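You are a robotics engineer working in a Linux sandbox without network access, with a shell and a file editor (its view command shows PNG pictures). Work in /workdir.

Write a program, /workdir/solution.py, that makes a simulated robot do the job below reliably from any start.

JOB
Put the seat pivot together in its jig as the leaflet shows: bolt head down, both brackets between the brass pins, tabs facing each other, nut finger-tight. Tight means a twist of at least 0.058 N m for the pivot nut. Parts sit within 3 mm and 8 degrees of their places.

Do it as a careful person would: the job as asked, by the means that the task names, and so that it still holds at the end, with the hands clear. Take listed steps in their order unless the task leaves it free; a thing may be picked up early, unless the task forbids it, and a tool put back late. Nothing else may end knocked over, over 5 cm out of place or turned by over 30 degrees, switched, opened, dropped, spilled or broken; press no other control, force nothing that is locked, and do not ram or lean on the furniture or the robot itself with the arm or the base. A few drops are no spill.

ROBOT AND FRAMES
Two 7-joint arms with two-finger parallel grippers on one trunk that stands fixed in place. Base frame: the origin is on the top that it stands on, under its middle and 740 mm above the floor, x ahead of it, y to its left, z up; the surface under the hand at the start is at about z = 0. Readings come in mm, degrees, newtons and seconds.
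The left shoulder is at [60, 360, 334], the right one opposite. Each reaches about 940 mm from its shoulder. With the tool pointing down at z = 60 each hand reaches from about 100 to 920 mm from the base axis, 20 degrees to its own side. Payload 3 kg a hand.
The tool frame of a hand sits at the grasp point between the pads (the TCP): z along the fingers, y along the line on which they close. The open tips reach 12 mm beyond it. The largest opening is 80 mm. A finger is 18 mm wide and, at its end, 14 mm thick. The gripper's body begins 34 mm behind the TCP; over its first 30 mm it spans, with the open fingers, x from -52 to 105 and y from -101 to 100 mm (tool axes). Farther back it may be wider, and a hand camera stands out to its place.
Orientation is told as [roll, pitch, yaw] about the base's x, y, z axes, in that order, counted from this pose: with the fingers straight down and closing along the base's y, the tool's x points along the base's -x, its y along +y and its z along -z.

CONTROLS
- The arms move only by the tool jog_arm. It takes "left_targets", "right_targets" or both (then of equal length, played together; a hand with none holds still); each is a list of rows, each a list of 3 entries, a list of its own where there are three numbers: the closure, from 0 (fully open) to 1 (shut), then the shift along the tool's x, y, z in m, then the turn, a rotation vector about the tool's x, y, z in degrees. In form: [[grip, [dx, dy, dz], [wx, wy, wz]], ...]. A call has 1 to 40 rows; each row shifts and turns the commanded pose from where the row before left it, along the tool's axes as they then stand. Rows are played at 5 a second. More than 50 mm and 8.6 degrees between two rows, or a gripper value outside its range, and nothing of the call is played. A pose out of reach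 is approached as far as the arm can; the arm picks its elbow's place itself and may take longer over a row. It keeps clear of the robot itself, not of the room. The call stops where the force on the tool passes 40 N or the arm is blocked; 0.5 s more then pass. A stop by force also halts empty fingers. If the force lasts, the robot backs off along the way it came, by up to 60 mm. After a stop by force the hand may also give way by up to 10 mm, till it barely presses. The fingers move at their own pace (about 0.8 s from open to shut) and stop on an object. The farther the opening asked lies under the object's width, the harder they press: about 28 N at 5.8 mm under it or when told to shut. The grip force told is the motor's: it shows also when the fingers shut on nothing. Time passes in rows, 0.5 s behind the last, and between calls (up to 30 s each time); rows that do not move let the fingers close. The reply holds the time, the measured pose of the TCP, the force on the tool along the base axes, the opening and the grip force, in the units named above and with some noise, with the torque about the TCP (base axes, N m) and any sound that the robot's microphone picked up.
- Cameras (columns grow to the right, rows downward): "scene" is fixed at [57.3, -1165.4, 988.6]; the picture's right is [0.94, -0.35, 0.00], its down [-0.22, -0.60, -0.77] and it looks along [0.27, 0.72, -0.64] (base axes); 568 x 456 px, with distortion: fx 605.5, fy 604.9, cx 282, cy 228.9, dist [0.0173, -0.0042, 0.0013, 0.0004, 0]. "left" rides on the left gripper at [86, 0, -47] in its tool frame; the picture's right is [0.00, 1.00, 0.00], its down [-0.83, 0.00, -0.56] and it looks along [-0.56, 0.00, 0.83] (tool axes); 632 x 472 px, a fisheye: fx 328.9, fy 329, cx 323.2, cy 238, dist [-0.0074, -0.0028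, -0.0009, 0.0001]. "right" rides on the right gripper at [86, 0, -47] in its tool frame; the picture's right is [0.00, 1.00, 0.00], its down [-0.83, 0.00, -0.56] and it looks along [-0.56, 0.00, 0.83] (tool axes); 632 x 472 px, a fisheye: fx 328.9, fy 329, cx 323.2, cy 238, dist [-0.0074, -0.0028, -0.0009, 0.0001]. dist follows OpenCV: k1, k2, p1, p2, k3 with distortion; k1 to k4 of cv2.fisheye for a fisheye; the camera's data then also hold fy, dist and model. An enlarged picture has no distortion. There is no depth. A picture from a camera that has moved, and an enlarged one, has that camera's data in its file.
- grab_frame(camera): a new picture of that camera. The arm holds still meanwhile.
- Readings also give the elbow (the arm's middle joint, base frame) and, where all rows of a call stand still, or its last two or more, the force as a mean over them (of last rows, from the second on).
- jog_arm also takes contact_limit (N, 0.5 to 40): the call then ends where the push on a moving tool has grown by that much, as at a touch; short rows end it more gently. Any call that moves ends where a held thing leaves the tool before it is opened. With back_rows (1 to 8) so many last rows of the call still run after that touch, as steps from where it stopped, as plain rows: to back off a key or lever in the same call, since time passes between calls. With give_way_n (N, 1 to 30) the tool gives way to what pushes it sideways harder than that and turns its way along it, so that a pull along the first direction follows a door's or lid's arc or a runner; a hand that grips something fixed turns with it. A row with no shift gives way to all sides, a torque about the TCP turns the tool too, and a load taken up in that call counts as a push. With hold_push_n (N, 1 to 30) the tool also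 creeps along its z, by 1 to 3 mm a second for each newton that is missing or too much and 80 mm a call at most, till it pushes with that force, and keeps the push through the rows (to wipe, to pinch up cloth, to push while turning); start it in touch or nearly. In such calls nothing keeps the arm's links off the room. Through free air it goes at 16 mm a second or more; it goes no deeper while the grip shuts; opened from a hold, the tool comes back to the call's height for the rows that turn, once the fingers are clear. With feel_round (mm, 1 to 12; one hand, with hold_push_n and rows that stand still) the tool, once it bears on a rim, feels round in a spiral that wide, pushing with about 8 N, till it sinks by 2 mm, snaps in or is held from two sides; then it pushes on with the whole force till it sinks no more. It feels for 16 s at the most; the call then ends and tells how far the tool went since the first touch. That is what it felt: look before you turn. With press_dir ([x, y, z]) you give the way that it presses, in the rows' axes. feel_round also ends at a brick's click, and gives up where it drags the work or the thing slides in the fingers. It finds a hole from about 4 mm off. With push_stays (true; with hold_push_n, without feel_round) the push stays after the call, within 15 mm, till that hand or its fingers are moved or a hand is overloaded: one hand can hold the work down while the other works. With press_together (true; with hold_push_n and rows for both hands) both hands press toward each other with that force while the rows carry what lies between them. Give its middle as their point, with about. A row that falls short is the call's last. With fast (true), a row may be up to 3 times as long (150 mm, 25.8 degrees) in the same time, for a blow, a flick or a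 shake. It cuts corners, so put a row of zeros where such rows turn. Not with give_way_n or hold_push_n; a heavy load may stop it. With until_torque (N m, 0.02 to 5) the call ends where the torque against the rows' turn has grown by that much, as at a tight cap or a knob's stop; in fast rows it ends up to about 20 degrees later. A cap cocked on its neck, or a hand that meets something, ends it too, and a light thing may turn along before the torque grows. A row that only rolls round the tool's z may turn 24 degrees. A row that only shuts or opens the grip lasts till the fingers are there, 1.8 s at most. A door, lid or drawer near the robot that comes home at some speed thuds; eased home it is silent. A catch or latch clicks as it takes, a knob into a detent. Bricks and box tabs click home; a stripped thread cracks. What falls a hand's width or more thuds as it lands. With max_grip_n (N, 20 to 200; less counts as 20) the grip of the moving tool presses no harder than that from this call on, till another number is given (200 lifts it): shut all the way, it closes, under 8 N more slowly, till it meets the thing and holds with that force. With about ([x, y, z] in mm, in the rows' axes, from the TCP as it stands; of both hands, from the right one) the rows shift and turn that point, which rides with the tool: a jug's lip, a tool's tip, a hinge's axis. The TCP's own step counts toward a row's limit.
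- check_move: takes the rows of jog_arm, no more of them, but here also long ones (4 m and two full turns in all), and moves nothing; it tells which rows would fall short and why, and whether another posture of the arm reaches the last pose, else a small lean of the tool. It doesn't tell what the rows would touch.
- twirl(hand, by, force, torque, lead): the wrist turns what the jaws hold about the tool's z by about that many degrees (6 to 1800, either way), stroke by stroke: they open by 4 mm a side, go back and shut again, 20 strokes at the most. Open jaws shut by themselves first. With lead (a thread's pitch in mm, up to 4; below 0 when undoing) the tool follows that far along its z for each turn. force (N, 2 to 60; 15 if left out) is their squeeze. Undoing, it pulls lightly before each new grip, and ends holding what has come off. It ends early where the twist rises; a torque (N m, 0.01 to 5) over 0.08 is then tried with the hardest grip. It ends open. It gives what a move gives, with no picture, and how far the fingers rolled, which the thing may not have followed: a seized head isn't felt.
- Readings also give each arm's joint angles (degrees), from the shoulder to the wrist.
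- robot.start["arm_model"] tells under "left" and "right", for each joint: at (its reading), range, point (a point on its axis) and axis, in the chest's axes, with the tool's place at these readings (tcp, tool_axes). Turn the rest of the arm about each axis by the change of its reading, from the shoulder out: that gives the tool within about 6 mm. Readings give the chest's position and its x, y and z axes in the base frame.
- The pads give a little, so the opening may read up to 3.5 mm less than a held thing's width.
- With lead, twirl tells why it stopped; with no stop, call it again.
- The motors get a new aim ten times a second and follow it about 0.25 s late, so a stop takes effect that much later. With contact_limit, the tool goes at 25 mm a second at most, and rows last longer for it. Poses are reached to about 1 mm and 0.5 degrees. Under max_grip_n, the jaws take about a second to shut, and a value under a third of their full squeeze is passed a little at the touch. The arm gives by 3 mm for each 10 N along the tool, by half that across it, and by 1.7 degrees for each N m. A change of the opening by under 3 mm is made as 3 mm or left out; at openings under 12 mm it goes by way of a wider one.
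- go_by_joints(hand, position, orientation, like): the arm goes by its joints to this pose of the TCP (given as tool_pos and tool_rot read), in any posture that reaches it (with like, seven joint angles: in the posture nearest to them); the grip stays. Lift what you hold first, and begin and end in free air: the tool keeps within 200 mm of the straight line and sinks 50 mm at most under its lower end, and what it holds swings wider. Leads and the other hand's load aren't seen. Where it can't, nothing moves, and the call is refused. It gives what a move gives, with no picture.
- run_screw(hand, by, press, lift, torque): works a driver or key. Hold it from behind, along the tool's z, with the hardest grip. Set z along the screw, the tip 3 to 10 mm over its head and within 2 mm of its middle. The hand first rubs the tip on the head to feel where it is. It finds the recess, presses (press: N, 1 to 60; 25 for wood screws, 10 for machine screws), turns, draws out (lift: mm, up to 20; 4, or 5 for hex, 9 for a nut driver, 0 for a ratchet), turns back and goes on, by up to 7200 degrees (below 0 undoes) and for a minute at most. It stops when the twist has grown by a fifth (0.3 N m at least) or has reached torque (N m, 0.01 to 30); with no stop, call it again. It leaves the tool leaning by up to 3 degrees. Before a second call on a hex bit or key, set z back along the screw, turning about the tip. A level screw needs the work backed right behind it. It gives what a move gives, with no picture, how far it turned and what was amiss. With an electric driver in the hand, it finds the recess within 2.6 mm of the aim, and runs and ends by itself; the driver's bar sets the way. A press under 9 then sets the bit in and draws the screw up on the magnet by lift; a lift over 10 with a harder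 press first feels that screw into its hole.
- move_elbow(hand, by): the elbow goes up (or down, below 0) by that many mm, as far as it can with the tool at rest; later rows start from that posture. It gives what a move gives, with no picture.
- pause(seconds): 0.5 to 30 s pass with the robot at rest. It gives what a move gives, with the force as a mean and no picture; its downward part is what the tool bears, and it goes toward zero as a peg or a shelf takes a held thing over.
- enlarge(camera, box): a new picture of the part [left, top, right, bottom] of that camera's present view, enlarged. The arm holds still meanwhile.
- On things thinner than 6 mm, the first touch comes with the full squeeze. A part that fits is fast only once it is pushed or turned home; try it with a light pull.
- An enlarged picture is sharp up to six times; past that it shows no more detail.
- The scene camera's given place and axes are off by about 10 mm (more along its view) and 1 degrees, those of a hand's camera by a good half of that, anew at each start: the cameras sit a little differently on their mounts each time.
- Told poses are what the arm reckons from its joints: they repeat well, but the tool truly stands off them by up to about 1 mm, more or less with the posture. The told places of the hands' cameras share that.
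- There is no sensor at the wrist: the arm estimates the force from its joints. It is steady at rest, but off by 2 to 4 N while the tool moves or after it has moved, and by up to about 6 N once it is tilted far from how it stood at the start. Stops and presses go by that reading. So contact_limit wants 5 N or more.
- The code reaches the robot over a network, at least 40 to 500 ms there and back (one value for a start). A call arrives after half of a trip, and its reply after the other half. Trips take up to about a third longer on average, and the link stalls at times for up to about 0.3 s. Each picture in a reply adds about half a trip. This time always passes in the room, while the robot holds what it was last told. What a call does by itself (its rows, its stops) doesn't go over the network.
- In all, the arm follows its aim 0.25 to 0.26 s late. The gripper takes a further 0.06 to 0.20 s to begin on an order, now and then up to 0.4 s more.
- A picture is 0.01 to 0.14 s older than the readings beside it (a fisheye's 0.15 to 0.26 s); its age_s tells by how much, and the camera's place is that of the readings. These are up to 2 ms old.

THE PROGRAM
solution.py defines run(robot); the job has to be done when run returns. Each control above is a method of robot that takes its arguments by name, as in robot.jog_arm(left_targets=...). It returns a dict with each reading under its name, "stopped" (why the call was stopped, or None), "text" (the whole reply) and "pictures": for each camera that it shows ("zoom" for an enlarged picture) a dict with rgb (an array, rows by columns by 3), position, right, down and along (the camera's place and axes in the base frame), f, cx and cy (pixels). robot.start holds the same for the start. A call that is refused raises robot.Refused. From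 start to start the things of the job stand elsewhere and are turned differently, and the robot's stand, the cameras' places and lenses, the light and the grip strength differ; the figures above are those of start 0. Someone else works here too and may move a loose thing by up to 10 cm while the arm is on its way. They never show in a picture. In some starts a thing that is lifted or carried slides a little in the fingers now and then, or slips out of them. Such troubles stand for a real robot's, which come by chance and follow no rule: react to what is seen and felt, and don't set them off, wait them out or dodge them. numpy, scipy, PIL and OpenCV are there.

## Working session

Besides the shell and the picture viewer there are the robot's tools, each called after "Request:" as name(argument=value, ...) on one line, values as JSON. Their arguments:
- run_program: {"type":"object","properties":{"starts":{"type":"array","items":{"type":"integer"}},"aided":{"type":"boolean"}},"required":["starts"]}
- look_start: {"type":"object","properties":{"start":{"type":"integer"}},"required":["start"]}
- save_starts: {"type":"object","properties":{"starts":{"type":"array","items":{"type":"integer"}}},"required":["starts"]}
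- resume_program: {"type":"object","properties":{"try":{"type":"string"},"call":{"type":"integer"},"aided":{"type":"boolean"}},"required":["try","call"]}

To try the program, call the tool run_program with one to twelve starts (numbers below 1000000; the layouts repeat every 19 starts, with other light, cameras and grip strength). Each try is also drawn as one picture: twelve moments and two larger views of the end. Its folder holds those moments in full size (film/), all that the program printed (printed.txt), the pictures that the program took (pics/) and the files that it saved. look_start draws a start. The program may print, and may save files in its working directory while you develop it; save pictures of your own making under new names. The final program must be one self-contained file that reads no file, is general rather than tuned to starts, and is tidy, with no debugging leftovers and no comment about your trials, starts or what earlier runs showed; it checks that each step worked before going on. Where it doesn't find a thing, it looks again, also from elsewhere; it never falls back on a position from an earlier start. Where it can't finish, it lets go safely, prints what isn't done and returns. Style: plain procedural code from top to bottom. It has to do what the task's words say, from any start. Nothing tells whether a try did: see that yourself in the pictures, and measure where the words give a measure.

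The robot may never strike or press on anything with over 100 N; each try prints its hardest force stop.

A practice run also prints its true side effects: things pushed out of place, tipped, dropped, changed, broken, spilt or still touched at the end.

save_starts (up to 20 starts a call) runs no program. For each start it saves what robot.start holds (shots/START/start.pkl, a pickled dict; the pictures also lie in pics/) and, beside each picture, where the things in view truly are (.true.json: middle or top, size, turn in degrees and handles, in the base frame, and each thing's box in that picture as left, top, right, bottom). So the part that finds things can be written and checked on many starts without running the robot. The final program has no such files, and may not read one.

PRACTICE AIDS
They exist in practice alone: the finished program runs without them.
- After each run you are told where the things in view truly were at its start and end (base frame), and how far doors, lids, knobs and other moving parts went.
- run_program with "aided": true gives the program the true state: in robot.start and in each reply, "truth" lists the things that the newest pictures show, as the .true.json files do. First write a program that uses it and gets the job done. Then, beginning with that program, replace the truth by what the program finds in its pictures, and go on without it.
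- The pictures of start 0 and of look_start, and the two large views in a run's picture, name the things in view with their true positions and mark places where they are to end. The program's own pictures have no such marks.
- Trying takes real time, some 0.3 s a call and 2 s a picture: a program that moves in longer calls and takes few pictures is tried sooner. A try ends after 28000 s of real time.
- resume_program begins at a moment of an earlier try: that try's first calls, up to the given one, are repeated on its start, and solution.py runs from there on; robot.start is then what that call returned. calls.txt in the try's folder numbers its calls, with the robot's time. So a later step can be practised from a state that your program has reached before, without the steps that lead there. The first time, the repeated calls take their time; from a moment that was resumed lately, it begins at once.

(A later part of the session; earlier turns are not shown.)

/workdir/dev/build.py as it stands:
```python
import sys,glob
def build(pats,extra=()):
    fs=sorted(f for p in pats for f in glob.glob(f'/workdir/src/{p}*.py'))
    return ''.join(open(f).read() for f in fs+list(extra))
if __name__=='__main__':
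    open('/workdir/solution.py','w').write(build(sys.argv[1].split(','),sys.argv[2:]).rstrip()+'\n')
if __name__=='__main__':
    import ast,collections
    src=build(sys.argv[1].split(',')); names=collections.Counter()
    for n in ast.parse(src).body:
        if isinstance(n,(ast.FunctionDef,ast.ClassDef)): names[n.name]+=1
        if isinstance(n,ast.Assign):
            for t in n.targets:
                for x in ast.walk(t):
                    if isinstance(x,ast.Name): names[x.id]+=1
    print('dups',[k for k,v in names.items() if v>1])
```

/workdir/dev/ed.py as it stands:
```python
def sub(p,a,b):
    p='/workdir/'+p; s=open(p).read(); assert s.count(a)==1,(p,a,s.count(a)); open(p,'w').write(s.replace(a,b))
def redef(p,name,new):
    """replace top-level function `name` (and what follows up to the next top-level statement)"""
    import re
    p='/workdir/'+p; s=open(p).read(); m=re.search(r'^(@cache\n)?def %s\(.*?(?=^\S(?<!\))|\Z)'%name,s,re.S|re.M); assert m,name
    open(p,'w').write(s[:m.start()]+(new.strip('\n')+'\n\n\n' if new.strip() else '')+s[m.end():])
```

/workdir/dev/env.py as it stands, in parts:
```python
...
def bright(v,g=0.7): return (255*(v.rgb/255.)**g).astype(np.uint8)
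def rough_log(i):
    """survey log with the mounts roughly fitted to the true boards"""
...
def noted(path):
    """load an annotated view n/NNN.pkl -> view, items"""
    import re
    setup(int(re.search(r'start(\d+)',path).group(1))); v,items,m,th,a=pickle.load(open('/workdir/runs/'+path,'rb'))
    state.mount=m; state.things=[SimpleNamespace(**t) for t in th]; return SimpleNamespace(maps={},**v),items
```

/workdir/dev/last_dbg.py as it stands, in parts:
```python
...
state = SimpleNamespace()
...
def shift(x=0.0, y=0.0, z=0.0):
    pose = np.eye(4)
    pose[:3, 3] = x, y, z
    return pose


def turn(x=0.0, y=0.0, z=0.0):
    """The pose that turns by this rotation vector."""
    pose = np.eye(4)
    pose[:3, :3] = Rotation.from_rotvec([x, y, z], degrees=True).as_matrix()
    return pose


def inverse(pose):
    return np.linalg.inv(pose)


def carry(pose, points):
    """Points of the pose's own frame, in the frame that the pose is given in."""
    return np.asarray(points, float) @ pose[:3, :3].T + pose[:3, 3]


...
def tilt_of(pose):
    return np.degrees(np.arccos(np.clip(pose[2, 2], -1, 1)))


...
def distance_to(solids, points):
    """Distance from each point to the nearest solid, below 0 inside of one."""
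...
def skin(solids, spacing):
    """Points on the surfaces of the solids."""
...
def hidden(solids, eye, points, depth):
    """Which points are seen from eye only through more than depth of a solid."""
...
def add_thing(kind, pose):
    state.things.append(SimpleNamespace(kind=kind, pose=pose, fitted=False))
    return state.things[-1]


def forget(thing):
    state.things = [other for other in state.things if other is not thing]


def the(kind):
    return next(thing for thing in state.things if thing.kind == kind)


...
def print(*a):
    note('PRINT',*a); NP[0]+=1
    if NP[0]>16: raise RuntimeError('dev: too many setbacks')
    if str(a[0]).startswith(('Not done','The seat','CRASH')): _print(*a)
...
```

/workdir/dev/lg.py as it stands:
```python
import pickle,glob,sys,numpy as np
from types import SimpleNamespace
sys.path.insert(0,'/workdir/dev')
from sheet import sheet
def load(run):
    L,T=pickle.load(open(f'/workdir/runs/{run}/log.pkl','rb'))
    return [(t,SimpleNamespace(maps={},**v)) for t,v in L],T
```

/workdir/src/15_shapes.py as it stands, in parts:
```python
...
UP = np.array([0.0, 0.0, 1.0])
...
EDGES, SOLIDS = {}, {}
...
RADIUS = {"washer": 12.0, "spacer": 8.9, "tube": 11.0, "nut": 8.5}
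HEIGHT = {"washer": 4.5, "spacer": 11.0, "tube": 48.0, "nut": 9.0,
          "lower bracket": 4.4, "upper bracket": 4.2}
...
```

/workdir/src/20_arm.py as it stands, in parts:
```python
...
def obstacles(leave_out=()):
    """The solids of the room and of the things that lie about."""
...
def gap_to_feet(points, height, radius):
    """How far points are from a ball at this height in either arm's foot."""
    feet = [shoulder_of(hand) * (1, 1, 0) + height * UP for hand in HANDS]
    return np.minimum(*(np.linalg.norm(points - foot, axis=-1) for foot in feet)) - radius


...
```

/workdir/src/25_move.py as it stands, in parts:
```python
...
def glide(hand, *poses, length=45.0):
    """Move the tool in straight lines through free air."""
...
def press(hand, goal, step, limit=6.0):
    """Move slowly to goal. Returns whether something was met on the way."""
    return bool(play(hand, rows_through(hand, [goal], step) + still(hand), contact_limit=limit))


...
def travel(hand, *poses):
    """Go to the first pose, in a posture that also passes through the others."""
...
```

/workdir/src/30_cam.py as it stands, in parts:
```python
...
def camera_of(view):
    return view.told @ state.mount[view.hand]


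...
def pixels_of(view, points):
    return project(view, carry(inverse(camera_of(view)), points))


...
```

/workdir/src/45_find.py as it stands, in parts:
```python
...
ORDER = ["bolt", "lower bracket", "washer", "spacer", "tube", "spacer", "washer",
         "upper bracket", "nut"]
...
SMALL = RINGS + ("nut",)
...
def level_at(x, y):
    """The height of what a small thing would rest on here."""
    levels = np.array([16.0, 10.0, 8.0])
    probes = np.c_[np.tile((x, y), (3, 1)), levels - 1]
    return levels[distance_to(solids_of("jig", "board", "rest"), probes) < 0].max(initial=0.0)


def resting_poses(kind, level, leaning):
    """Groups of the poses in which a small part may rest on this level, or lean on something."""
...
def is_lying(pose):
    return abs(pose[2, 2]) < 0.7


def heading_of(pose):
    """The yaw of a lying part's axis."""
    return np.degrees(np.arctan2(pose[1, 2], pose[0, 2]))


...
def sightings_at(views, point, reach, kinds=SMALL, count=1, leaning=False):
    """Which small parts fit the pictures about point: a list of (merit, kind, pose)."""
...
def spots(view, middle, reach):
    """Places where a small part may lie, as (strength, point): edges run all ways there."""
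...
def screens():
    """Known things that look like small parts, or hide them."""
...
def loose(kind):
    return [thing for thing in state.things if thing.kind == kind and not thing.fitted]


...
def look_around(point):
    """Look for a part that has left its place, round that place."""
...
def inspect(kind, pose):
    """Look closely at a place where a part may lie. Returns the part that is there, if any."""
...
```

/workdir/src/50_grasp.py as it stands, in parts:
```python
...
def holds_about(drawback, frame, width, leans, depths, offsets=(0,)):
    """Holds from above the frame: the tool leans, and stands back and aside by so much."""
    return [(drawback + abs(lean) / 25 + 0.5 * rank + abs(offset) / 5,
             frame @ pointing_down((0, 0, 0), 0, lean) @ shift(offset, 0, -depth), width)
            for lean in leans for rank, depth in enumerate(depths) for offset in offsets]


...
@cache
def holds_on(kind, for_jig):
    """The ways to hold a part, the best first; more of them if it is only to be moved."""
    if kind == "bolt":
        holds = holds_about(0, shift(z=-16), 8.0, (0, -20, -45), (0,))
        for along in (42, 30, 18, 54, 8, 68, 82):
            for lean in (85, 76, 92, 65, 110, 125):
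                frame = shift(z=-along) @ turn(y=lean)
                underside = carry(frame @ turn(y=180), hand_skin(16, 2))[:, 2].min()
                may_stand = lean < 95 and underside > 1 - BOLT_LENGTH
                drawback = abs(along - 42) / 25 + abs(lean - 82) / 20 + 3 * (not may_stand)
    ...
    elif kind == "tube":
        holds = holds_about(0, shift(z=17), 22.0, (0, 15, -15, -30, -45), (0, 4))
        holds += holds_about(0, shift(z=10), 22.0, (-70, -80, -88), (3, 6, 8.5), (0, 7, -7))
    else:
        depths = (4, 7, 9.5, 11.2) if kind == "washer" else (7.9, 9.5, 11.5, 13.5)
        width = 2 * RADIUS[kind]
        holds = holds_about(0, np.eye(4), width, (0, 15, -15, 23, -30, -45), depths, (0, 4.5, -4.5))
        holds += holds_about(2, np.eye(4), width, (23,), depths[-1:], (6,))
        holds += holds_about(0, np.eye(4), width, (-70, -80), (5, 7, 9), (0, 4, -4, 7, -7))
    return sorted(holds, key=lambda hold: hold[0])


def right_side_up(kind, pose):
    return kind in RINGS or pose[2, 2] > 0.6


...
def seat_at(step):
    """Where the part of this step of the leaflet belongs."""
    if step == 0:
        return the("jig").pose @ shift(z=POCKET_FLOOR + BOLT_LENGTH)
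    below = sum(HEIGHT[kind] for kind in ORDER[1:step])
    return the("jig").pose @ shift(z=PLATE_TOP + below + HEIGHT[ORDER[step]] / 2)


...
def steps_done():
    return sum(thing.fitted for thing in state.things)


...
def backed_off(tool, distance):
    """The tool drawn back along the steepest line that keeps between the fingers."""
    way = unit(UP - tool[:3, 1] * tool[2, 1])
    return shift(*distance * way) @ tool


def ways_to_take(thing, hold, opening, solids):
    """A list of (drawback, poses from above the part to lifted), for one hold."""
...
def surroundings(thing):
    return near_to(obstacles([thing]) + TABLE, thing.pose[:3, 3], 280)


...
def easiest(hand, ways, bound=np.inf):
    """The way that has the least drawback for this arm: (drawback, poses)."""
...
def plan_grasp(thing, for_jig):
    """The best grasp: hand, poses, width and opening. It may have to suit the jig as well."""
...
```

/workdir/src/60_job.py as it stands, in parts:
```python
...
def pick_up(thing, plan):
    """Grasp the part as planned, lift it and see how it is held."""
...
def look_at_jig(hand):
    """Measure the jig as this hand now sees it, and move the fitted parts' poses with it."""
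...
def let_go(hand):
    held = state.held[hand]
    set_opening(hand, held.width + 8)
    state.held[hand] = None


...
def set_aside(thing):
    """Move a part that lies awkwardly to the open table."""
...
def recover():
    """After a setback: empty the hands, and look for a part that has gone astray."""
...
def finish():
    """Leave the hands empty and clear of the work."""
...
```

View /workdir/v/a.png

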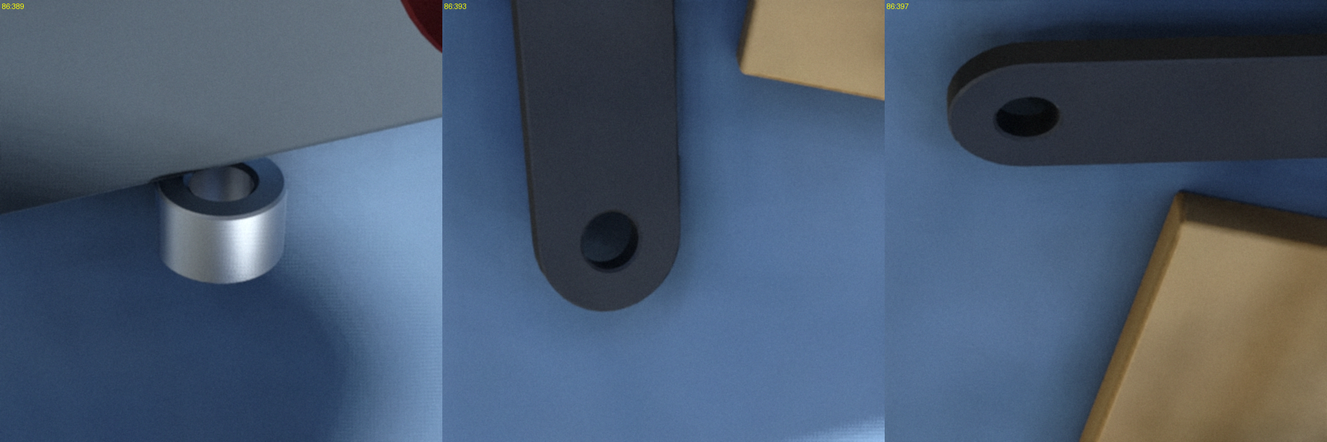

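```bash
cd /workdir && nproc && cat > dev/mc.py <<'EOF'
import sys,time,pickle
sys.path.insert(0,'/workdir/dev')
from env import *
from multiprocessing import Pool
def note(*a,**k): pass
import env; env.note=note
def scene(i,step):
    rough_log(i)
    for s in range(step):
        t=add_thing(ORDER[s],seat_at(s)); t.fitted=True
def case(seed):
    rng=np.random.default_rng(seed); step=[3,5,5,4,2,6,8][seed%7]; kind=ORDER[step]
    scene(int(rng.integers(19)),step)
    if seed==1: scene(10,5); return kind,shift(*the('jig').pose[:2,3]+(35,68),8.9)@turn(z=75)@turn(y=90)
    jig=the('jig').pose; sk=skin(SOLIDS[kind],2)
    while True:
        p=carry(jig,(rng.uniform(-130,180),rng.uniform(-120,150),0))
        level=level_at(*p[:2]); G=resting_poses(kind,level,False); g=G[rng.integers(len(G))] if kind!='spacer' else G[int(rng.random()<.7)]
        pose=shift(*p[:2])@g[rng.integers(len(g))]
        free=lambda q: distance_to(obstacles(),carry(q,sk)+(0,0,.4)).min()>0 and level_at(*q[:2,3])==level
        if not free(pose) or gap_to_feet(pose[:3,3],0,150)<0: continue
        if rng.random()<.8:
            a=np.radians(heading_of(pose)+90+180*rng.integers(2)+rng.normal()*25 if is_lying(pose) else rng.uniform(0,360)); d=shift(np.cos(a),np.sin(a))
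            for n in range(100):
                if not free(d@pose): break
                pose=d@pose
            else: continue
        return kind,pose
def one(seed):
    kind,pose=case(seed); t=add_thing(kind,pose); t0=time.process_time()
    plan=plan_grasp(t,True) if right_side_up(kind,pose) else None; how='jig'
    if plan is None: plan=plan_grasp(t,False); how='move'
    rel=inverse(the('jig').pose)@pose
    return seed,kind,steps_done(),how if plan else 'NONE',np.round(rel[:3,3]).tolist(),round(tilt_of(pose)),round(heading_of(rel)),round(time.process_time()-t0),round(plan.cost,1) if plan else None
if __name__=='__main__':
    seeds=eval(sys.argv[1])
    with Pool(int(sys.argv[2])) as P: R=P.map(one,seeds,1)
    import collections
    print(sorted(collections.Counter((r[1],r[3]) for r in R).items())); print('cpu max',max(r[7] for r in R))
    for r in sorted(R,key=lambda r:r[1]):
        if r[3]=='NONE': print(*r[:3],*r[4:8])
    print([r[0] for r in R if r[3]=='NONE'])
EOF
time OMP_NUM_THREADS=1 OPENBLAS_NUM_THREADS=1 python3 dev/mc.py 'range(140)' $(nproc)
```

```text
2
[(('nut', 'NONE'), 11), (('nut', 'jig'), 3), (('nut', 'move'), 6), (('spacer', 'NONE'), 35), (('spacer', 'jig'), 25), (('tube', 'NONE'), 3), (('tube', 'jig'), 16), (('tube', 'move'), 1), (('washer', 'NONE'), 11), (('washer', 'jig'), 29)]
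cpu max 14
6 nut 8 [-24.0, -20.0, 24.0] 104 -45 2
13 nut 8 [152.0, 148.0, 5.0] 180 90 3
20 nut 8 [-1.0, -59.0, 4.0] 0 0 1
34 nut 8 [20.0, 93.0, 8.0] 104 120 3
48 nut 8 [-69.0, -26.0, 4.0] 0 0 1
62 nut 8 [101.0, 90.0, 8.0] 104 165 3
69 nut 8 [-30.0, 118.0, 8.0] 104 -120 3
76 nut 8 [119.0, 42.0, 5.0] 180 90 4
97 nut 8 [24.0, 20.0, 20.0] 180 90 3
111 nut 8 [93.0, 90.0, 8.0] 104 135 3
132 nut 8 [119.0, 81.0, 4.0] 0 0 1
1 spacer 5 [-68.0, 35.0, 9.0] 90 165 4
2 spacer 5 [57.0, 75.0, 19.0] 90 -120 5
7 spacer 3 [173.0, 27.0, 9.0] 90 -160 4
8 spacer 5 [157.0, -83.0, 9.0] 90 -120 3
14 spacer 3 [92.0, 6.0, 19.0] 90 -130 5
15 spacer 5 [119.0, -23.0, 9.0] 90 -150 4
16 spacer 5 [193.0, 118.0, 9.0] 90 -150 2
23 spacer 5 [37.0, -61.0, 9.0] 90 -150 3
28 spacer 3 [-16.0, -61.0, 9.0] 90 140 5
29 spacer 5 [171.0, 27.0, 9.0] 90 180 3
30 spacer 5 [-71.0, -20.0, 9.0] 90 -120 4
35 spacer 3 [-100.0, -120.0, 9.0] 90 150 3
36 spacer 5 [-46.0, 89.0, 9.0] 90 120 4
37 spacer 5 [-71.0, 57.0, 9.0] 90 -120 5
42 spacer 3 [3.0, 115.0, 9.0] 90 -140 4
44 spacer 5 [-34.0, 3.0, 16.0] 0 0 13
57 spacer 5 [15.0, 115.0, 9.0] 90 -150 5
65 spacer 5 [180.0, 0.0, 9.0] 90 -160 4
70 spacer 3 [91.0, -3.0, 19.0] 90 150 5
72 spacer 5 [-130.0, -57.0, 9.0] 90 -120 4
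79 spacer 5 [-121.0, 157.0, 9.0] 90 -110 3
84 spacer 3 [71.0, -44.0, 19.0] 90 -140 5
85 spacer 5 [144.0, 99.0, 9.0] 90 170 4
86 spacer 5 [-131.0, -11.0, 9.0] 90 -130 3
91 spacer 3 [-7.0, 35.0, 25.0] 90 -110 4
98 spacer 3 [-114.0, -60.0, 9.0] 90 150 3
99 spacer 5 [-16.0, 87.0, 9.0] 90 100 4
100 spacer 5 [55.0, -42.0, 19.0] 90 -120 4
105 spacer 3 [34.0, 28.0, 22.0] 0 0 11
107 spacer 5 [22.0, -99.0, 9.0] 90 -160 3
119 spacer 3 [-5.0, 86.0, 9.0] 90 90 5
120 spacer 5 [-93.0, -69.0, 9.0] 90 -120 4
121 spacer 5 [-78.0, 144.0, 9.0] 90 -160 4
127 spacer 5 [122.0, -48.0, 9.0] 90 100 5
134 spacer 5 [42.0, 32.0, 22.0] 0 0 12
45 tube 4 [71.0, 106.0, 11.0] 90 110 3
101 tube 4 [-50.0, 136.0, 11.0] 90 -140 2
122 tube 4 [-76.0, -18.0, 11.0] 90 90 3
4 washer 2 [-73.0, 55.0, 2.0] 0 0 11
19 washer 6 [151.0, 126.0, 2.0] 0 0 11
25 washer 2 [-85.0, 163.0, 2.0] 0 0 8
33 washer 6 [-36.0, 40.0, 12.0] 0 0 14
54 washer 6 [9.0, -62.0, 2.0] 0 0 13
68 washer 6 [147.0, 154.0, 2.0] 0 0 9
74 washer 2 [44.0, -62.0, 2.0] 0 0 11
75 washer 6 [-52.0, 127.0, 2.0] 0 0 10
102 washer 2 [75.0, 92.0, 2.0] 0 0 11
109 washer 2 [-46.0, 115.0, 2.0] 0 0 11
117 washer 6 [2.0, -62.0, 2.0] 0 0 12
[1, 2, 4, 6, 7, 8, 13, 14, 15, 16, 19, 20, 23, 25, 28, 29, 30, 33, 34, 35, 36, 37, 42, 44, 45, 48, 54, 57, 62, 65, 68, 69, 70, 72, 74, 75, 76, 79, 84, 85, 86, 91, 97, 98, 99, 100, 101, 102, 105, 107, 109, 111, 117, 119, 120, 121, 122, 127, 132, 134]
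real	4m49.258s
user	9m27.783s
sys	0m1.919s
```

```bash
cd /workdir/dev && f=$(grep -l "^def holds_on" ../src/*.py) && echo $f && python3 - "$f" <<'EOF'
import sys
from ed import *
p=sys.argv[1][3:]
sub(p,'''@cache
def holds_on(kind, for_jig):''','''def tight_holds(kind):
    """Holds that free a small part which lies hard against something: by its end faces, or
    across it with no more than a corner of each pad."""
    radius, height = RADIUS[kind], HEIGHT[kind]
    axis = np.outer(np.linspace(-0.5, 0.5, 25) * height, UP)
    holds = holds_about(2, turn(x=90), height, (0,), radius + np.array([-3, 0, 3, 5.5, 7.5]),
                        (0, 4, -4, 8, -8))
    for yaw in (0, 20, -20) if kind == "nut" else (0,):
        for drawback, hold, width in holds_about(
                3, turn(z=yaw), 14.5 if kind == "nut" else 2 * radius, range(-130, 50, 10),
                (5, 7.5, 9.5, 11.2, 13), (0, 3, -3, 6, -6, 9, -9)):
            on_pads = (np.abs(carry(inverse(hold), axis) - (0, 0, 1)) < (8.2, 1, 10.8)).all(1)
            if on_pads.mean() * height > 2.2:
                holds.append((drawback + 2 * (1 - on_pads.mean()), hold, width))
    return holds


@cache
def holds_on(kind, for_jig):''')
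sub(p,'''(5, 7, 9), (0, 4, -4, 7, -7))
''','''(5, 7, 9), (0, 4, -4, 7, -7))
    if kind in SMALL and not for_jig:
        holds += tight_holds(kind)
''')
EOF
cd .. && time OMP_NUM_THREADS=1 OPENBLAS_NUM_THREADS=1 timeout 570 python3 dev/mc.py '[1, 2, 4, 6, 7, 8, 13, 14, 15, 16, 19, 20, 23, 25, 28, 29, 30, 33, 34, 35, 36, 37, 42, 44, 45, 48, 54, 57, 62, 65]' 2
```

```text
../src/50_grasp.py
[(('nut', 'NONE'), 2), (('nut', 'move'), 4), (('spacer', 'NONE'), 3), (('spacer', 'move'), 15), (('tube', 'move'), 1), (('washer', 'NONE'), 4), (('washer', 'move'), 1)]
cpu max 71
34 nut 8 [20.0, 93.0, 8.0] 104 120 60
62 nut 8 [101.0, 90.0, 8.0] 104 165 55
2 spacer 5 [57.0, 75.0, 19.0] 90 -120 20
42 spacer 3 [3.0, 115.0, 9.0] 90 -140 18
57 spacer 5 [15.0, 115.0, 9.0] 90 -150 12
4 washer 2 [-73.0, 55.0, 2.0] 0 0 25
19 washer 6 [151.0, 126.0, 2.0] 0 0 25
25 washer 2 [-85.0, 163.0, 2.0] 0 0 19
33 washer 6 [-36.0, 40.0, 12.0] 0 0 30
[2, 4, 19, 25, 33, 34, 42, 57, 62]
real	5m2.801s
user	9m7.853s
sys	0m0.571s
```

```bash
cd /workdir && python3 dev/final.py && cp solution.py dev/final_v4.py && cat dev/dbg.py; cat drops.json 2>/dev/null
```

```text
2575 lines; 0 over 100; max 100 False


import pickle,time,os,traceback,sys
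SEEN=set(); LOG=[]; CALLS=[0]; T0=time.time()
np.set_printoptions(precision=2,suppress=True,linewidth=170)
def _fmt(a): return '%.2f'%a if isinstance(a,float) else str(a)
def _draw(view,items):
    im=(255*(view.rgb/255.)**.7).astype(np.uint8).copy()
    for j,(kind,pose) in enumerate(items):
        e=shown_edges(view,kind,pose,[])
        for u in pixels_of(view,carry(pose,e[:,:3])): cv2.circle(im,(int(u[0]*16),int(u[1]*16)),14,[(0,255,0),(255,0,255)][j%2],-1,cv2.LINE_AA,4)
    return im
def note(*a,view=None,items=()):
    tag=''
    if view is not None:
        os.makedirs('n',exist_ok=True); n=len(LOG); LOG.append(1); tag='[%d]'%n
        cv2.imwrite('n/%03d.jpg'%n,_draw(view,items)[...,::-1])
        pickle.dump(({k:x for k,x in vars(view).items() if k!='maps'},items,dict(state.mount),[vars(t) for t in state.things],a),open('n/%03d.pkl'%n,'wb'))
    open('notes.txt','a').write(' '.join(['c%d %.0fs'%(CALLS[0],state.reading['clock']),tag]+[_fmt(x) for x in a])+'\n')
_print=print
NP=[0]
def print(*a):
    note('PRINT',*a); NP[0]+=1
    if NP[0]>16: raise RuntimeError('dev: too many setbacks')
    if str(a[0]).startswith(('Not done','The seat','CRASH')): _print(*a)
_command=command
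def command(name,**a):
    r=_command(name,**a); CALLS[0]+=1
    for t in r.get('truth') or []:
        k=(t['name'],tuple(np.round(t.get('centre',[0])).astype(int)),round(t.get('tilt',0)/5)*5)
        if k not in SEEN: SEEN.add(k); open('truth.txt','a').write('c%d %s %s yaw %.0f tilt %.0f\n'%(CALLS[0],t['name'],[int(x) for x in k[1]],t.get('yaw',0),t.get('tilt',0)))
    if r.get('stopped') and name!='twirl' and 'contact_limit' not in a: note('STOPPED',name,r['stopped'][:90],joints_of('left'),joints_of('right'),a.get('like',''))
    return r
def _snap(tag):
    pickle.dump({k:v for k,v in vars(state).items() if k not in('robot','reading')}|{'start':state.robot.start,'reading':{k:v for k,v in state.reading.items() if k!='pictures'}},open('state_%d.pkl'%CALLS[0],'wb')); note('=====',tag,'cpu %.0f real %.0f'%(time.process_time(),time.time()-T0))
_fit=fit
def fit(step): _snap('fit '+ORDER[step]); return _fit(step)
_clear=clear_the_jig
def clear_the_jig(): _snap('clear'); return _clear()
_put_in_place=put_in_place
def put_in_place(hand): _snap('put '+hand); return _put_in_place(hand)
_run=run
def resume(robot):
    """dev: go on from the snapshot named in /workdir/resume.txt"""
    f=open('/workdir/resume.txt').read().strip(); d=pickle.load(open('/workdir/runs/'+f,'rb')); CALLS[0]=int(f.split('_')[-1][:-4])
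    st=pickle.load(open('/workdir/shots/%d/start.pkl'%(int(f.split('start')[1].split('/')[0])%19),'rb'))
    class R:
        def __getattr__(s,k): return d.get('start',st) if k=='start' else getattr(robot,k)
    state.unreached={h:[] for h in HANDS}; state.lost_at=None; state.bumps=0; state.visits=[]; state.tight=False
    for k,v in d.items(): setattr(state,k,v)
    state.robot=R(); state.reading=robot.start if 'left_tool_pos' in robot.start else state.reading
    if os.path.exists('/workdir/exp.py'): return exec(open('/workdir/exp.py').read(),globals())
    for h in HANDS:
        if state.held[h] is not None:
            try: put_in_place(h); make_sure([t for t in state.things if t.fitted][-1])
            except Setback as e: print(e); recover()
    if not steps_done(): persist('clearing',clear_the_jig)
    for step in range(steps_done(),9): persist(ORDER[step],fit,step)
    finish()
def run(robot):
    try: resume(robot) if robot.start['clock']>1 else _run(robot)
    except Exception: note(traceback.format_exc()[-900:]); _print('CRASH')
    note('END cpu %.0f real %.0f'%(time.process_time(),time.time()-T0))
import re,json
DROPS=json.load(open('/workdir/drops.json')).get(re.search(r'start(\d+)',os.getcwd()).group(1),[])
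_by_joints=by_joints
def by_joints(hand,joints):
    r=_by_joints(hand,joints)
    if r and state.held[hand] is not None and steps_done() in DROPS and tool_pose(hand)[2,3]>100:
        DROPS.remove(steps_done()); way=tool_pose(hand)[:3,:3].T@unit((the('jig').pose-tool_pose(hand))[:3,3]*(1,1,0))*0.02
        state.grip[hand]=1-(state.held[hand].width+14)/80; note('FORCED DROP',state.held[hand].kind,tool_pose(hand)[:3,3])
        play(hand,[[state.grip[hand],way.tolist(),[0,0,0]]]*3); raise Setback('forced drop')
    return r
{"19":[0,3,8],"22":[0,1,5,8],"24":[0,2,7,8]}
```

Request:
run_program(starts=[86])

```text
start 86: the program ran to its end; ended at 930 s after 475 calls; force stops 0; side effects: none; picture: runs/048_start86/film.png
truly, at the start (base frame, mm): pivot bolt middle [374.0, 240.0, 58.0], turned -94.0 degrees; lower hinge bracket middle [302.0, -348.0, 36.0], turned -100.0 degrees; leather pivot washer middle [328.0, 243.0, 18.0], turned -94.0 degrees; pivot spacer middle [228.0, 104.0, 6.0], turned 14.0 degrees; pivot tube middle [126.0, 158.0, 24.0], turned 177.0 degrees; pivot spacer middle [470.0, 112.0, 6.0], turned -23.0 degrees; leather pivot washer middle [325.0, 188.0, 18.0], turned -94.0 degrees; upper hinge bracket middle [299.0, -603.0, 3.0], turned -176.0 degrees; pivot nut middle [387.0, 78.0, 13.0], turned -59.0 degrees; leaflet middle [595.0, -234.0, 133.0], turned -90.0 degrees; hardware board middle [349.0, 167.0, 15.0], turned -94.0 degrees
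truly, at the end (base frame, mm): pivot bolt middle [370.0, -130.0, 61.0], turned -152.0 degrees; lower hinge bracket middle [408.0, -162.0, 32.0], turned -89.0 degrees; leather pivot washer middle [370.0, -130.0, 23.0], turned -29.0 degrees; pivot spacer middle [370.0, -130.0, 30.0], turned 74.0 degrees; pivot tube middle [370.0, -130.0, 60.0], turned 126.0 degrees; pivot spacer middle [370.0, -130.0, 89.0], turned -88.0 degrees; leather pivot washer middle [370.0, -130.0, 97.0], turned -157.0 degrees; upper hinge bracket middle [407.0, -163.0, 88.0], turned -90.0 degrees; pivot nut middle [370.0, -130.0, 108.0], turned -42.0 degrees
Setback with the nut: the left arm was stopped: stopped (left hand): the held thing left the tool; the commanded pose is now the measured one
The seat pivot is assembled and its nut is tight.
```

```bash
cd /workdir && grep "=====" runs/042_start63/notes.txt | head -3 && cat > exp.py <<'EOF'
def _plant(kind, rel, lying):
    cands=[t for t in loose(kind) if is_lying(t.pose)==lying]
    thing=inspect(kind,cands[0].pose)
    target=the('jig').pose@rel
    plan=plan_grasp(SimpleNamespace(kind=kind,pose=target,fitted=False),False)
    hold=inverse(target)@plan.poses[1]
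    note('EXP plant',kind,plan.hand,plan.cost,plan.width,hold[:3,3],hold[2,:3],180-tilt_of(plan.poses[1]))
    takes=[w for w in ways_to_take(thing,hold,plan.opening,surroundings(thing)) if abs(w[1][1][2,:3]-plan.poses[1][2,:3]).max()<.15]
    poses=easiest(plan.hand,takes)[1]
    pick_up(thing,SimpleNamespace(hand=plan.hand,poses=poses,width=plan.width,opening=plan.opening))
    h=plan.hand; travel(h,*plan.poses); look_at_jig(h)
    down=the('jig').pose@inverse(target@inverse(rel))@plan.poses[1]
    press(h,shift(z=6)@down,4); press(h,down,1.2); let_go(h); glide(h,backed_off(down,45),length=8)
    look_around(target[:3,3])
    near=[t for t in loose(kind) if np.linalg.norm((t.pose-target)[:2,3])<30]
    note('EXP found',len(near),target[:3,3])
    thing=inspect(kind,near[0].pose if near else target)
    note('EXP seen',thing.kind,thing.pose[:3,3],tilt_of(thing.pose))
    set_aside(thing)
    t=state.things[-1]; t2=inspect(t.kind,t.pose); note('EXP freed',t.pose[:3,3],None if t2 is None else (t2.pose[:3,3],tilt_of(t2.pose)))
for s in range(8):
    t=add_thing(ORDER[s],seat_at(s)); t.fitted=True; t.kind=ORDER[s]
_wanted=still_wanted
def still_wanted(kind): return {'spacer':2,'washer':2}.get(kind,1)-len(loose(kind))
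for kind,xyz,head,tilt in [('spacer',(37,-62,8.9),-150,90),('spacer',(-68.5,35,8.9),165,90),('nut',(-1,-60,4.5),0,0),('tube',(-77,-18,11),100,90),('washer',(9,-63,2.25),0,0),('spacer',(92,6,18.9),-130,90)]:
    try: _plant(kind,shift(*xyz)@turn(z=head)@turn(y=tilt),tilt>0)
    except Exception as e:
        note('EXP FAILED',kind,repr(e),traceback.format_exc()[-200:] if not isinstance(e,Setback) else '')
        try: recover()
        except Setback as e: note('EXP recover',e)
finish()
EOF
s=$(grep "===== clear" runs/042_start63/notes.txt | head -1 | cut -d' ' -f1 | tr -d c); echo 042_start63/state_$s.pkl > resume.txt; cat resume.txt; python3 dev/build.py 0,1,2,3,4,5,6 dev/dbg.py; grep -n -A3 "^def loose\|^def still_wanted" src/*.py | cut -d- -f3-
```

```text
c80 122s  ===== clear cpu 68 real 462
c104 190s  ===== fit bolt cpu 76 real 524
c127 232s  ===== put left cpu 78 real 565
042_start63/state_80.pkl
dups ['EDGES', 'SOLIDS']
src/45_find.py:262:def loose(kind):
    return [thing for thing in state.things if thing.kind == kind and not thing.fitted]


src/45_find.py:266:def still_wanted(kind):
    return ORDER.count(kind) - sum(thing.kind == kind for thing in state.things)
```

Request:
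resume_program(try="042_start63", call=80, aided=true)

```text
start 63: the program ran to its end; ended at 531 s after 173 calls; force stops 0; side effects: none; picture: runs/049_start63/film.png
truly, at the start (base frame, mm): pivot bolt middle [291.0, 81.0, 58.0], turned -106.0 degrees; lower hinge bracket middle [389.0, -347.0, 36.0], turned -107.0 degrees; leather pivot washer middle [247.0, 94.0, 18.0], turned -106.0 degrees; pivot spacer middle [191.0, -95.0, 9.0], turned -17.0 degrees; pivot tube middle [484.0, -139.0, 11.0], turned 90.0 degrees; pivot spacer middle [501.0, 147.0, 6.0], turned -3.0 degrees; leather pivot washer middle [231.0, 42.0, 18.0], turned -106.0 degrees; upper hinge bracket middle [360.0, -476.0, 7.0], turned 60.0 degrees; pivot nut middle [258.0, -45.0, 13.0], turned -106.0 degrees; leaflet middle [604.0, -200.0, 133.0], turned -93.0 degrees; bracket rest middle [359.0, -410.0, 21.0], turned -107.0 degrees
truly, at the end (base frame, mm): pivot bolt middle [291.0, 81.0, 58.0], turned -106.0 degrees; lower hinge bracket middle [389.0, -347.0, 36.0], turned -107.0 degrees; leather pivot washer middle [379.0, 150.0, 2.0], turned -47.0 degrees; pivot spacer middle [191.0, -95.0, 9.0], turned -17.0 degrees; pivot tube middle [484.0, -139.0, 11.0], turned 90.0 degrees; pivot spacer middle [501.0, 147.0, 6.0], turned -3.0 degrees; leather pivot washer middle [231.0, 42.0, 18.0], turned -106.0 degrees; upper hinge bracket middle [360.0, -476.0, 7.0], turned 60.0 degrees; pivot nut middle [410.0, 60.0, 5.0], turned 105.0 degrees
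```

```bash
cd /workdir && grep -E "EXP|held|STOPPED|PRINT|File|Error" runs/049_start63/notes.txt | cut -c1-190 | head -40
```

```text
c80 122s  EXP FAILED spacer IndexError('list index out of range') Traceback (most recent call last):
  File "<string>", line 26, in <module>
  File "<string>", line 3, in _plant
IndexError: list index out of range
c80 122s  EXP FAILED spacer IndexError('list index out of range') Traceback (most recent call last):
  File "<string>", line 26, in <module>
  File "<string>", line 3, in _plant
IndexError: list index out of range
c84 129s  EXP plant nut right 5.21 14.50 [ 0.   -4.68 11.59] [-0.37  0.   -0.93] 22.00
c99 155s [2] held nut 0.52 [ 1.15  0.1  -0.12] [-0.27  0.13  0.97] 14.00
c116 187s  EXP found 1 [ 310.42 -129.35    4.5 ]
c119 193s  EXP seen nut [ 309.44 -129.67    4.93] 0.00
c119 193s  PRINT Moving the nut to a better place
c134 232s [7] held nut 0.66 [ 0.18  0.26 -0.32] [ 0.09 -0.62  0.9 ] 13.70
c151 271s  EXP freed [410.1   60.14   4.96] (array([410.08,  60.36,   5.  ]), np.float64(8.537736462515939e-07))
c165 298s  EXP plant tube right 4.02 48.00 [-8.  0.  0.] [ 0.  1. -0.] 0.00
c166 302s  EXP FAILED tube TypeError('Value after * must be an iterable, not NoneType') <module>
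  File "<string>", line 10, in _plant
  File "solution.py", line 2144, in pick_up
TypeError: Value after * must be an iterable, not NoneType
c176 325s  EXP plant washer left 9.11 24.00 [ 0.  -6.  11.2] [-0.  0. -1.] 0.00
c188 367s [13] held washer 0.69 [ 0.52 -0.48 -1.35] [-0.1  -0.13  0.24] 23.00
c210 413s  EXP found 1 [ 307.52 -139.04    2.63]
c213 418s  EXP seen washer [ 306.97 -140.73    3.87] 0.00
c213 418s  PRINT Moving the washer to a better place
c225 455s [18] held washer 0.62 [ 0.69 -0.15 -0.98] [-0.14  0.11 -0.18] 23.00
c243 493s  EXP freed [379.31 150.08   2.75] (array([379.28, 150.17,   3.62]), np.float64(0.0))
c249 508s  EXP plant spacer left 8.22 11.00 [-14.42   8.77   0.  ] [-0. -1.  0.] 45.00
c250 520s  EXP FAILED spacer TypeError('Value after * must be an iterable, not NoneType') <module>
  File "<string>", line 10, in _plant
  File "solution.py", line 2144, in pick_up
TypeError: Value after * must be an iterable, not NoneType
```

```bash
cd /workdir && python3 - <<'EOF'
s=open('exp.py').read()
s=s.replace("""    cands=[t for t in loose(kind) if is_lying(t.pose)==lying]
    thing=inspect(kind,cands[0].pose)
""","""    if kind not in MOVED:
        MOVED.append(kind); t=min(loose(kind),key=lambda t:t.pose[0,3]); set_aside(inspect(kind,t.pose))
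    cands=[t for t in loose(kind) if is_lying(t.pose)==lying]
    thing=inspect(kind,cands[0].pose)
""")
s="MOVED=[]\n"+s.replace("('nut',(-1,-60,4.5),0,0),","").replace("('washer',(9,-63,2.25),0,0),","")
open('exp.py','w').write(s)
EOF
```

```text
(no output)
```

Request:
resume_program(try="042_start63", call=80, aided=true)

```text
start 63: the program ran to its end; ended at 210 s after 37 calls; force stops 0; side effects: none; picture: runs/050_start63/film.png
truly, at the start (base frame, mm): pivot bolt middle [291.0, 81.0, 58.0], turned -106.0 degrees; lower hinge bracket middle [389.0, -347.0, 36.0], turned -107.0 degrees; leather pivot washer middle [247.0, 94.0, 18.0], turned -106.0 degrees; pivot spacer middle [191.0, -95.0, 9.0], turned -17.0 degrees; pivot tube middle [484.0, -139.0, 11.0], turned 90.0 degrees; pivot spacer middle [501.0, 147.0, 6.0], turned -3.0 degrees; leather pivot washer middle [231.0, 42.0, 18.0], turned -106.0 degrees; upper hinge bracket middle [360.0, -476.0, 7.0], turned 60.0 degrees; pivot nut middle [258.0, -45.0, 13.0], turned -106.0 degrees; leaflet middle [604.0, -200.0, 133.0], turned -93.0 degrees; bracket rest middle [359.0, -410.0, 21.0], turned -107.0 degrees
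truly, at the end (base frame, mm): pivot bolt middle [291.0, 81.0, 58.0], turned -106.0 degrees; lower hinge bracket middle [389.0, -347.0, 36.0], turned -107.0 degrees; leather pivot washer middle [247.0, 94.0, 18.0], turned -106.0 degrees; pivot tube middle [484.0, -139.0, 11.0], turned 90.0 degrees; pivot spacer middle [500.0, 150.0, 6.0], turned -4.0 degrees; leather pivot washer middle [231.0, 42.0, 18.0], turned -106.0 degrees; upper hinge bracket middle [360.0, -476.0, 7.0], turned 60.0 degrees; pivot nut middle [258.0, -45.0, 13.0], turned -106.0 degrees
```

```bash
cd /workdir && grep -E "EXP|held|STOPPED|PRINT|File|Error" runs/050_start63/notes.txt | cut -c1-170 | head -50
```

```text
c87 138s  PRINT Moving the spacer to a better place
c98 154s [2] held spacer 0.67 [-0.6  -0.46  0.41] [ 0.01  0.3  -0.  ] 16.80
c102 163s  EXP FAILED spacer IndexError('list index out of range') Traceback (most recent call last):
  File "<string>", line 29, in <module>
  File "<string>", line 6, in _plant
IndexError: list index out of range
c102 163s  EXP FAILED spacer IndexError('list index out of range') Traceback (most recent call last):
  File "<string>", line 29, in <module>
  File "<string>", line 6, in _plant
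IndexError: list index out of range
c114 186s  EXP FAILED tube Setback('there is no way to grasp the tube') 
c114 186s  EXP FAILED spacer IndexError('list index out of range') Traceback (most recent call last):
  File "<string>", line 29, in <module>
  File "<string>", line 6, in _plant
IndexError: list index out of range
```

```bash
cd /workdir && python3 - <<'EOF'
s=open('exp.py').read()
s=s.replace("""    if kind not in MOVED:
        MOVED.append(kind); t=min(loose(kind),key=lambda t:t.pose[0,3]); set_aside(inspect(kind,t.pose))
""","")
s=s.replace("for s in range(8):","""set_aside(inspect('tube',loose('tube')[0].pose))
for t in loose('spacer'):
    if t.pose[0,3]<450: forget(t)
set_aside(inspect('spacer',shift(191,-95,9)))
for s in range(8):""")
open('exp.py','w').write(s)
EOF
```

```text
(no output)
```

Request:
resume_program(try="042_start63", call=80, aided=true)

```text
start 63: the program ran to its end; ended at 836 s after 320 calls; force stops 0; side effects: none; picture: runs/051_start63/film.png
truly, at the start (base frame, mm): pivot bolt middle [291.0, 81.0, 58.0], turned -106.0 degrees; lower hinge bracket middle [389.0, -347.0, 36.0], turned -107.0 degrees; leather pivot washer middle [247.0, 94.0, 18.0], turned -106.0 degrees; pivot spacer middle [191.0, -95.0, 9.0], turned -17.0 degrees; pivot tube middle [484.0, -139.0, 11.0], turned 90.0 degrees; pivot spacer middle [501.0, 147.0, 6.0], turned -3.0 degrees; leather pivot washer middle [231.0, 42.0, 18.0], turned -106.0 degrees; upper hinge bracket middle [360.0, -476.0, 7.0], turned 60.0 degrees; pivot nut middle [258.0, -45.0, 13.0], turned -106.0 degrees; leaflet middle [604.0, -200.0, 133.0], turned -93.0 degrees; bracket rest middle [359.0, -410.0, 21.0], turned -107.0 degrees
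truly, at the end (base frame, mm): pivot bolt middle [291.0, 81.0, 58.0], turned -106.0 degrees; lower hinge bracket middle [389.0, -347.0, 36.0], turned -107.0 degrees; leather pivot washer middle [247.0, 94.0, 18.0], turned -106.0 degrees; pivot spacer middle [322.0, 179.0, 9.0], turned -175.0 degrees; pivot tube middle [408.0, 61.0, 11.0], turned 10.0 degrees; pivot spacer middle [501.0, 147.0, 6.0], turned -3.0 degrees; leather pivot washer middle [231.0, 42.0, 18.0], turned -106.0 degrees; upper hinge bracket middle [360.0, -476.0, 7.0], turned 60.0 degrees; pivot nut middle [258.0, -45.0, 13.0], turned -106.0 degrees
```

```bash
cd /workdir && grep -E "EXP|held|STOPPED|PRINT|Error" runs/051_start63/notes.txt | cut -c1-150 | head -50
```

```text
c87 131s  PRINT Moving the tube to a better place
c99 150s [3] held tube 0.71 [-0.37  0.27  0.37] [-0.21  0.34 -0.  ] 21.30
c119 202s  PRINT Moving the spacer to a better place
c130 221s [7] held spacer 0.54 [ 0.59 -0.57 -0.28] [-0.13  0.37 -1.44] 10.60
c143 246s  EXP plant spacer left 7.40 11.00 [-12.87   7.59   0.  ] [-0.  1. -0.] 15.00
c158 275s [11] held spacer 0.58 [ 0.23  0.5  -0.49] [-0.27  0.41  1.17] 10.60
c181 324s  EXP found 0 [ 308.46 -167.35    8.9 ]
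c187 341s  EXP seen spacer [ 300.06 -172.18    9.18] 90.00
c187 341s  PRINT Moving the spacer to a better place
c210 388s [17] held spacer 0.57 [ 0.15 -0.09 -0.33] [-0.69 -0.13 -0.03] 10.90
c224 415s  EXP freed [409.62 149.44   9.36] (array([416.45, 147.61,   8.51]), np.float64(89.99999999999999))
c230 429s  EXP plant spacer right 10.60 17.80 [-10.82   2.9    3.  ] [ 1.  0. -0.] 15.00
c231 444s  EXP FAILED spacer TypeError('Value after * must be an iterable, not NoneType') <module>
TypeError: Value after * must be an iterable, not NoneType
c238 456s  EXP plant tube right 4.26 48.00 [-7.73  2.07  0.  ] [-0.  1. -0.] 15.00
c258 498s [25] held tube 0.62 [ 0.31 -0.07  0.14] [-0.04 -0.11  4.88] 47.90
c275 531s  EXP found 0 [353.04 -53.57  11.14]
c281 540s  EXP seen tube [351.99 -52.17  10.86] 90.00
c281 540s  PRINT Moving the tube to a better place
c295 562s [31] held tube 0.62 [ 0.66  0.1  -0.4 ] [ 0.44 -0.   -1.23] 47.90
c320 614s  EXP freed [409.81  60.41  10.96] (array([408.47,  60.41,  10.45]), np.float64(89.99999999999999))
c326 628s  EXP plant spacer left 8.59 11.00 [-14.42   8.77   0.  ] [-0. -1.  0.] 45.00
c337 655s [37] held spacer 0.56 [ 0.41  1.12 -0.02] [ 0.22 -1.   -0.76] 10.40
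c355 722s  EXP found 0 [ 376.07 -222.3    18.97]
c362 743s  EXP seen spacer [ 377.86 -222.1    18.87] 90.00
c362 743s  PRINT Moving the spacer to a better place
c383 796s [43] held spacer 0.51 [ 0.34 -0.45 -0.79] [0.57 0.73 0.9 ] 10.40
c398 828s  EXP freed [320.31 180.03   9.67] (array([322.  , 178.78,   8.56]), np.float64(89.99999999999999))
```

```bash
cd /workdir && grep "around" runs/051_start63/notes.txt | cut -c1-200; a=$(grep -n "^def redness" src/45_find.py | cut -d: -f1); sed -n "$a,$((a+66))p" src/45_find.py; grep -n -A12 "^def noted" dev/env.py
```

```text
c181 324s [13] around
c275 531s [27] around
c355 722s [39] around
def redness(view, kind, pose):
    """How much redder than grey the picture is on the thing's surface."""
    pixels = pixels_of(view, carry(pose, 0.8 * skin(SOLIDS[kind], 4)))
    pixels = pixels[in_frame(view, pixels)].astype(int)
    if not len(pixels):
        return 0.0
    return np.percentile(tone_of(view, 1.0)[pixels[:, 1], pixels[:, 0]] @ (1, -0.5, -0.5), 65)


def sightings_at(views, point, reach, kinds=SMALL, count=1, leaning=False):
    """Which small parts fit the pictures about point: a list of (merit, kind, pose)."""
    eyes = [camera_of(view)[:3, 3] for view in views]
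    cell = max(0.25 + 0.25 * len(views), 1.4 * np.linalg.norm(eyes[0] - point) / views[0].focal[0])
    blockers = near_to(solids_of(*FIXED) + fitted_solids(), np.array(eyes + [point]), 30)
    levels = {level_at(*point[:2] + step) for step in arc((0, 0), 12 if leaning else 4, 0, 270, 4)}
    slack = (2, 2, 2, 10, 10, 10) if leaning else (2, 2, 0.5, 0, 0, 6)
    on_rib = np.linalg.norm(carry(inverse(the("board").pose), point)[:2] - RIBS, axis=1).min() < 20
    guesses, found = [], []
    for kind in kinds:
        for poses in [poses for level in levels for poses in resting_poses(kind, level, leaning)]:
            height = poses[0][2, 3] + (HEIGHT[kind] / 2 if len(poses) == 1 else 0)
            place = eyes[0] + (point - eyes[0]) * (height - eyes[0][2]) / (point[2] - eyes[0][2])
            guesses += [(kind, *guess) for guess in search(
                views, kind, [shift(*place[:2]) @ pose for pose in poses],
                reach + HEIGHT[kind] / 2, cell, count, shift(*place))]
    for kind, score, pose in guesses:
        support, pose = refine(views, kind, pose, slack, 1.5 * cell, blockers, shift(*pose[:3, 3]),
                               rounds=11 if leaning else 7)
        red = redness(views[0], kind, pose)
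        wanted = {"tube": red - 0.5, "washer": red - 0.35}.get(kind, 0.25 - red)
        odd = (kind == "nut" and pose[2, 2] < -0.6 or leaning) + (on_rib != (kind == "washer"))
        merit = float(support + score + np.clip(2 * wanted, -0.5, 0) - 0.15 * odd)
        if merit > 0.4 and distance_to(blockers, carry(pose, skin(SOLIDS[kind], 6))).min() > -4:
            found.append((merit - 0.7 * borrowed(views[0], kind, pose), kind, pose))
    return sorted(found, key=lambda sighting: -sighting[0])


def peaks(strength, least):
    return np.nonzero((strength == cv2.dilate(strength, np.ones((11, 11)))) & (strength > least))


def spots(view, middle, reach):
    """Places where a small part may lie, as (strength, point): edges run all ways there."""
    plane = shift(middle[0], middle[1], 12)
    plan, seen = plan_of(view, plane, reach, 1.0)
    pooled = [cv2.GaussianBlur(np.maximum(layer, 0) * seen, (0, 0), 6)
              for layer in edge_maps(plan, seen)]
    strength = np.sort(pooled, 0)[:7].mean(0)
    red = cv2.GaussianBlur(plan @ np.float32((1, -0.5, -0.5)) * seen, (0, 0), 6)
    strength += 0.05 * np.clip(red - 0.55, 0, 1)
    rows, columns = peaks(strength, 0.06)
    points = carry(plane, np.c_[columns - reach, rows - reach, 0 * rows])
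    eye = camera_of(view)[:3, 3]
    clear = ~hidden(screens(), eye, points, -2.5)
    return list(zip(strength[rows, columns][clear], points[clear]))


def screens():
    """Known things that look like small parts, or hide them."""
    solids = FIXTURES + ARM_FEET
    solids += solids_of("leaflet", "bolt", *BRACKETS) + fitted_solids()
    solids += placed(the("jig").pose, SOLIDS["jig"][2:] + [post(0, 0, 8, 10, 17)])
    solids += placed(the("rest").pose, SOLIDS["rest"][1:])
    return solids + placed(the("board").pose, SOLIDS["board"][1:2])


def tilted(pose, leans):
43:def noted(path):
44-    """load an annotated view n/NNN.pkl -> view, items"""
45-    import re
46-    setup(int(re.search(r'start(\d+)',path).group(1))); v,items,m,th,a=pickle.load(open('/workdir/runs/'+path,'rb'))
47-    state.mount=m; state.things=[SimpleNamespace(**t) for t in th]; return SimpleNamespace(maps={},**v),items
```

```bash
cd /workdir && cat > dev/t51.py <<'EOF'
import sys
sys.path.insert(0,'/workdir/dev')
from env import *
from PIL import Image
ims=[]
for n,kind,true in((13,'spacer',(300,-172,9)),(27,'tube',(352,-52,11)),(39,'spacer',(378,-222,19))):
    v,_=noted('051_start63/n/%03d.pkl'%n); true=np.array(true,float)
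    S=spots(v,v.target,230)
    near=[(round(float(s),3),p) for s,p in S if np.linalg.norm((p-true)[:2])<30]
    print(n,len(S),near,'hidden',hidden(screens(),camera_of(v)[:3,3],true[None],-2.5))
    for s,p in near or [(0,true)]: print('  ',[(round(m,2),k,q[:3,3].round().tolist()) for m,k,q in sightings_at([v],p,5,[kind])])
    u=pixels_of(v,true).astype(int); ims.append(np.array(Image.fromarray(bright(v)).crop((u[0]-80,u[1]-80,u[0]+80,u[1]+80)).resize((320,320))))
Image.fromarray(np.hstack(ims)).save('/workdir/v/a.png')
EOF
python3 dev/t51.py
```

```text
13 10 [(0.089, array([ 303.5, -175.4,   12. ]))] hidden [False]
   [(np.float64(0.67), 'spacer', [300.0, -173.0, 9.0]), (np.float64(0.65), 'spacer', [301.0, -175.0, 6.0])]
27 10 [] hidden [False]
   [(np.float64(1.09), 'tube', [352.0, -53.0, 11.0])]
39 6 [(0.102, array([ 380.1, -229.3,   12. ])), (0.104, array([ 383.1, -221.3,   12. ]))] hidden [False]
   [(np.float64(0.61), 'spacer', [376.0, -226.0, 19.0]), (np.float64(0.58), 'spacer', [379.0, -223.0, 16.0])]
   [(np.float64(0.63), 'spacer', [376.0, -226.0, 19.0]), (np.float64(0.55), 'spacer', [379.0, -225.0, 15.0])]
```

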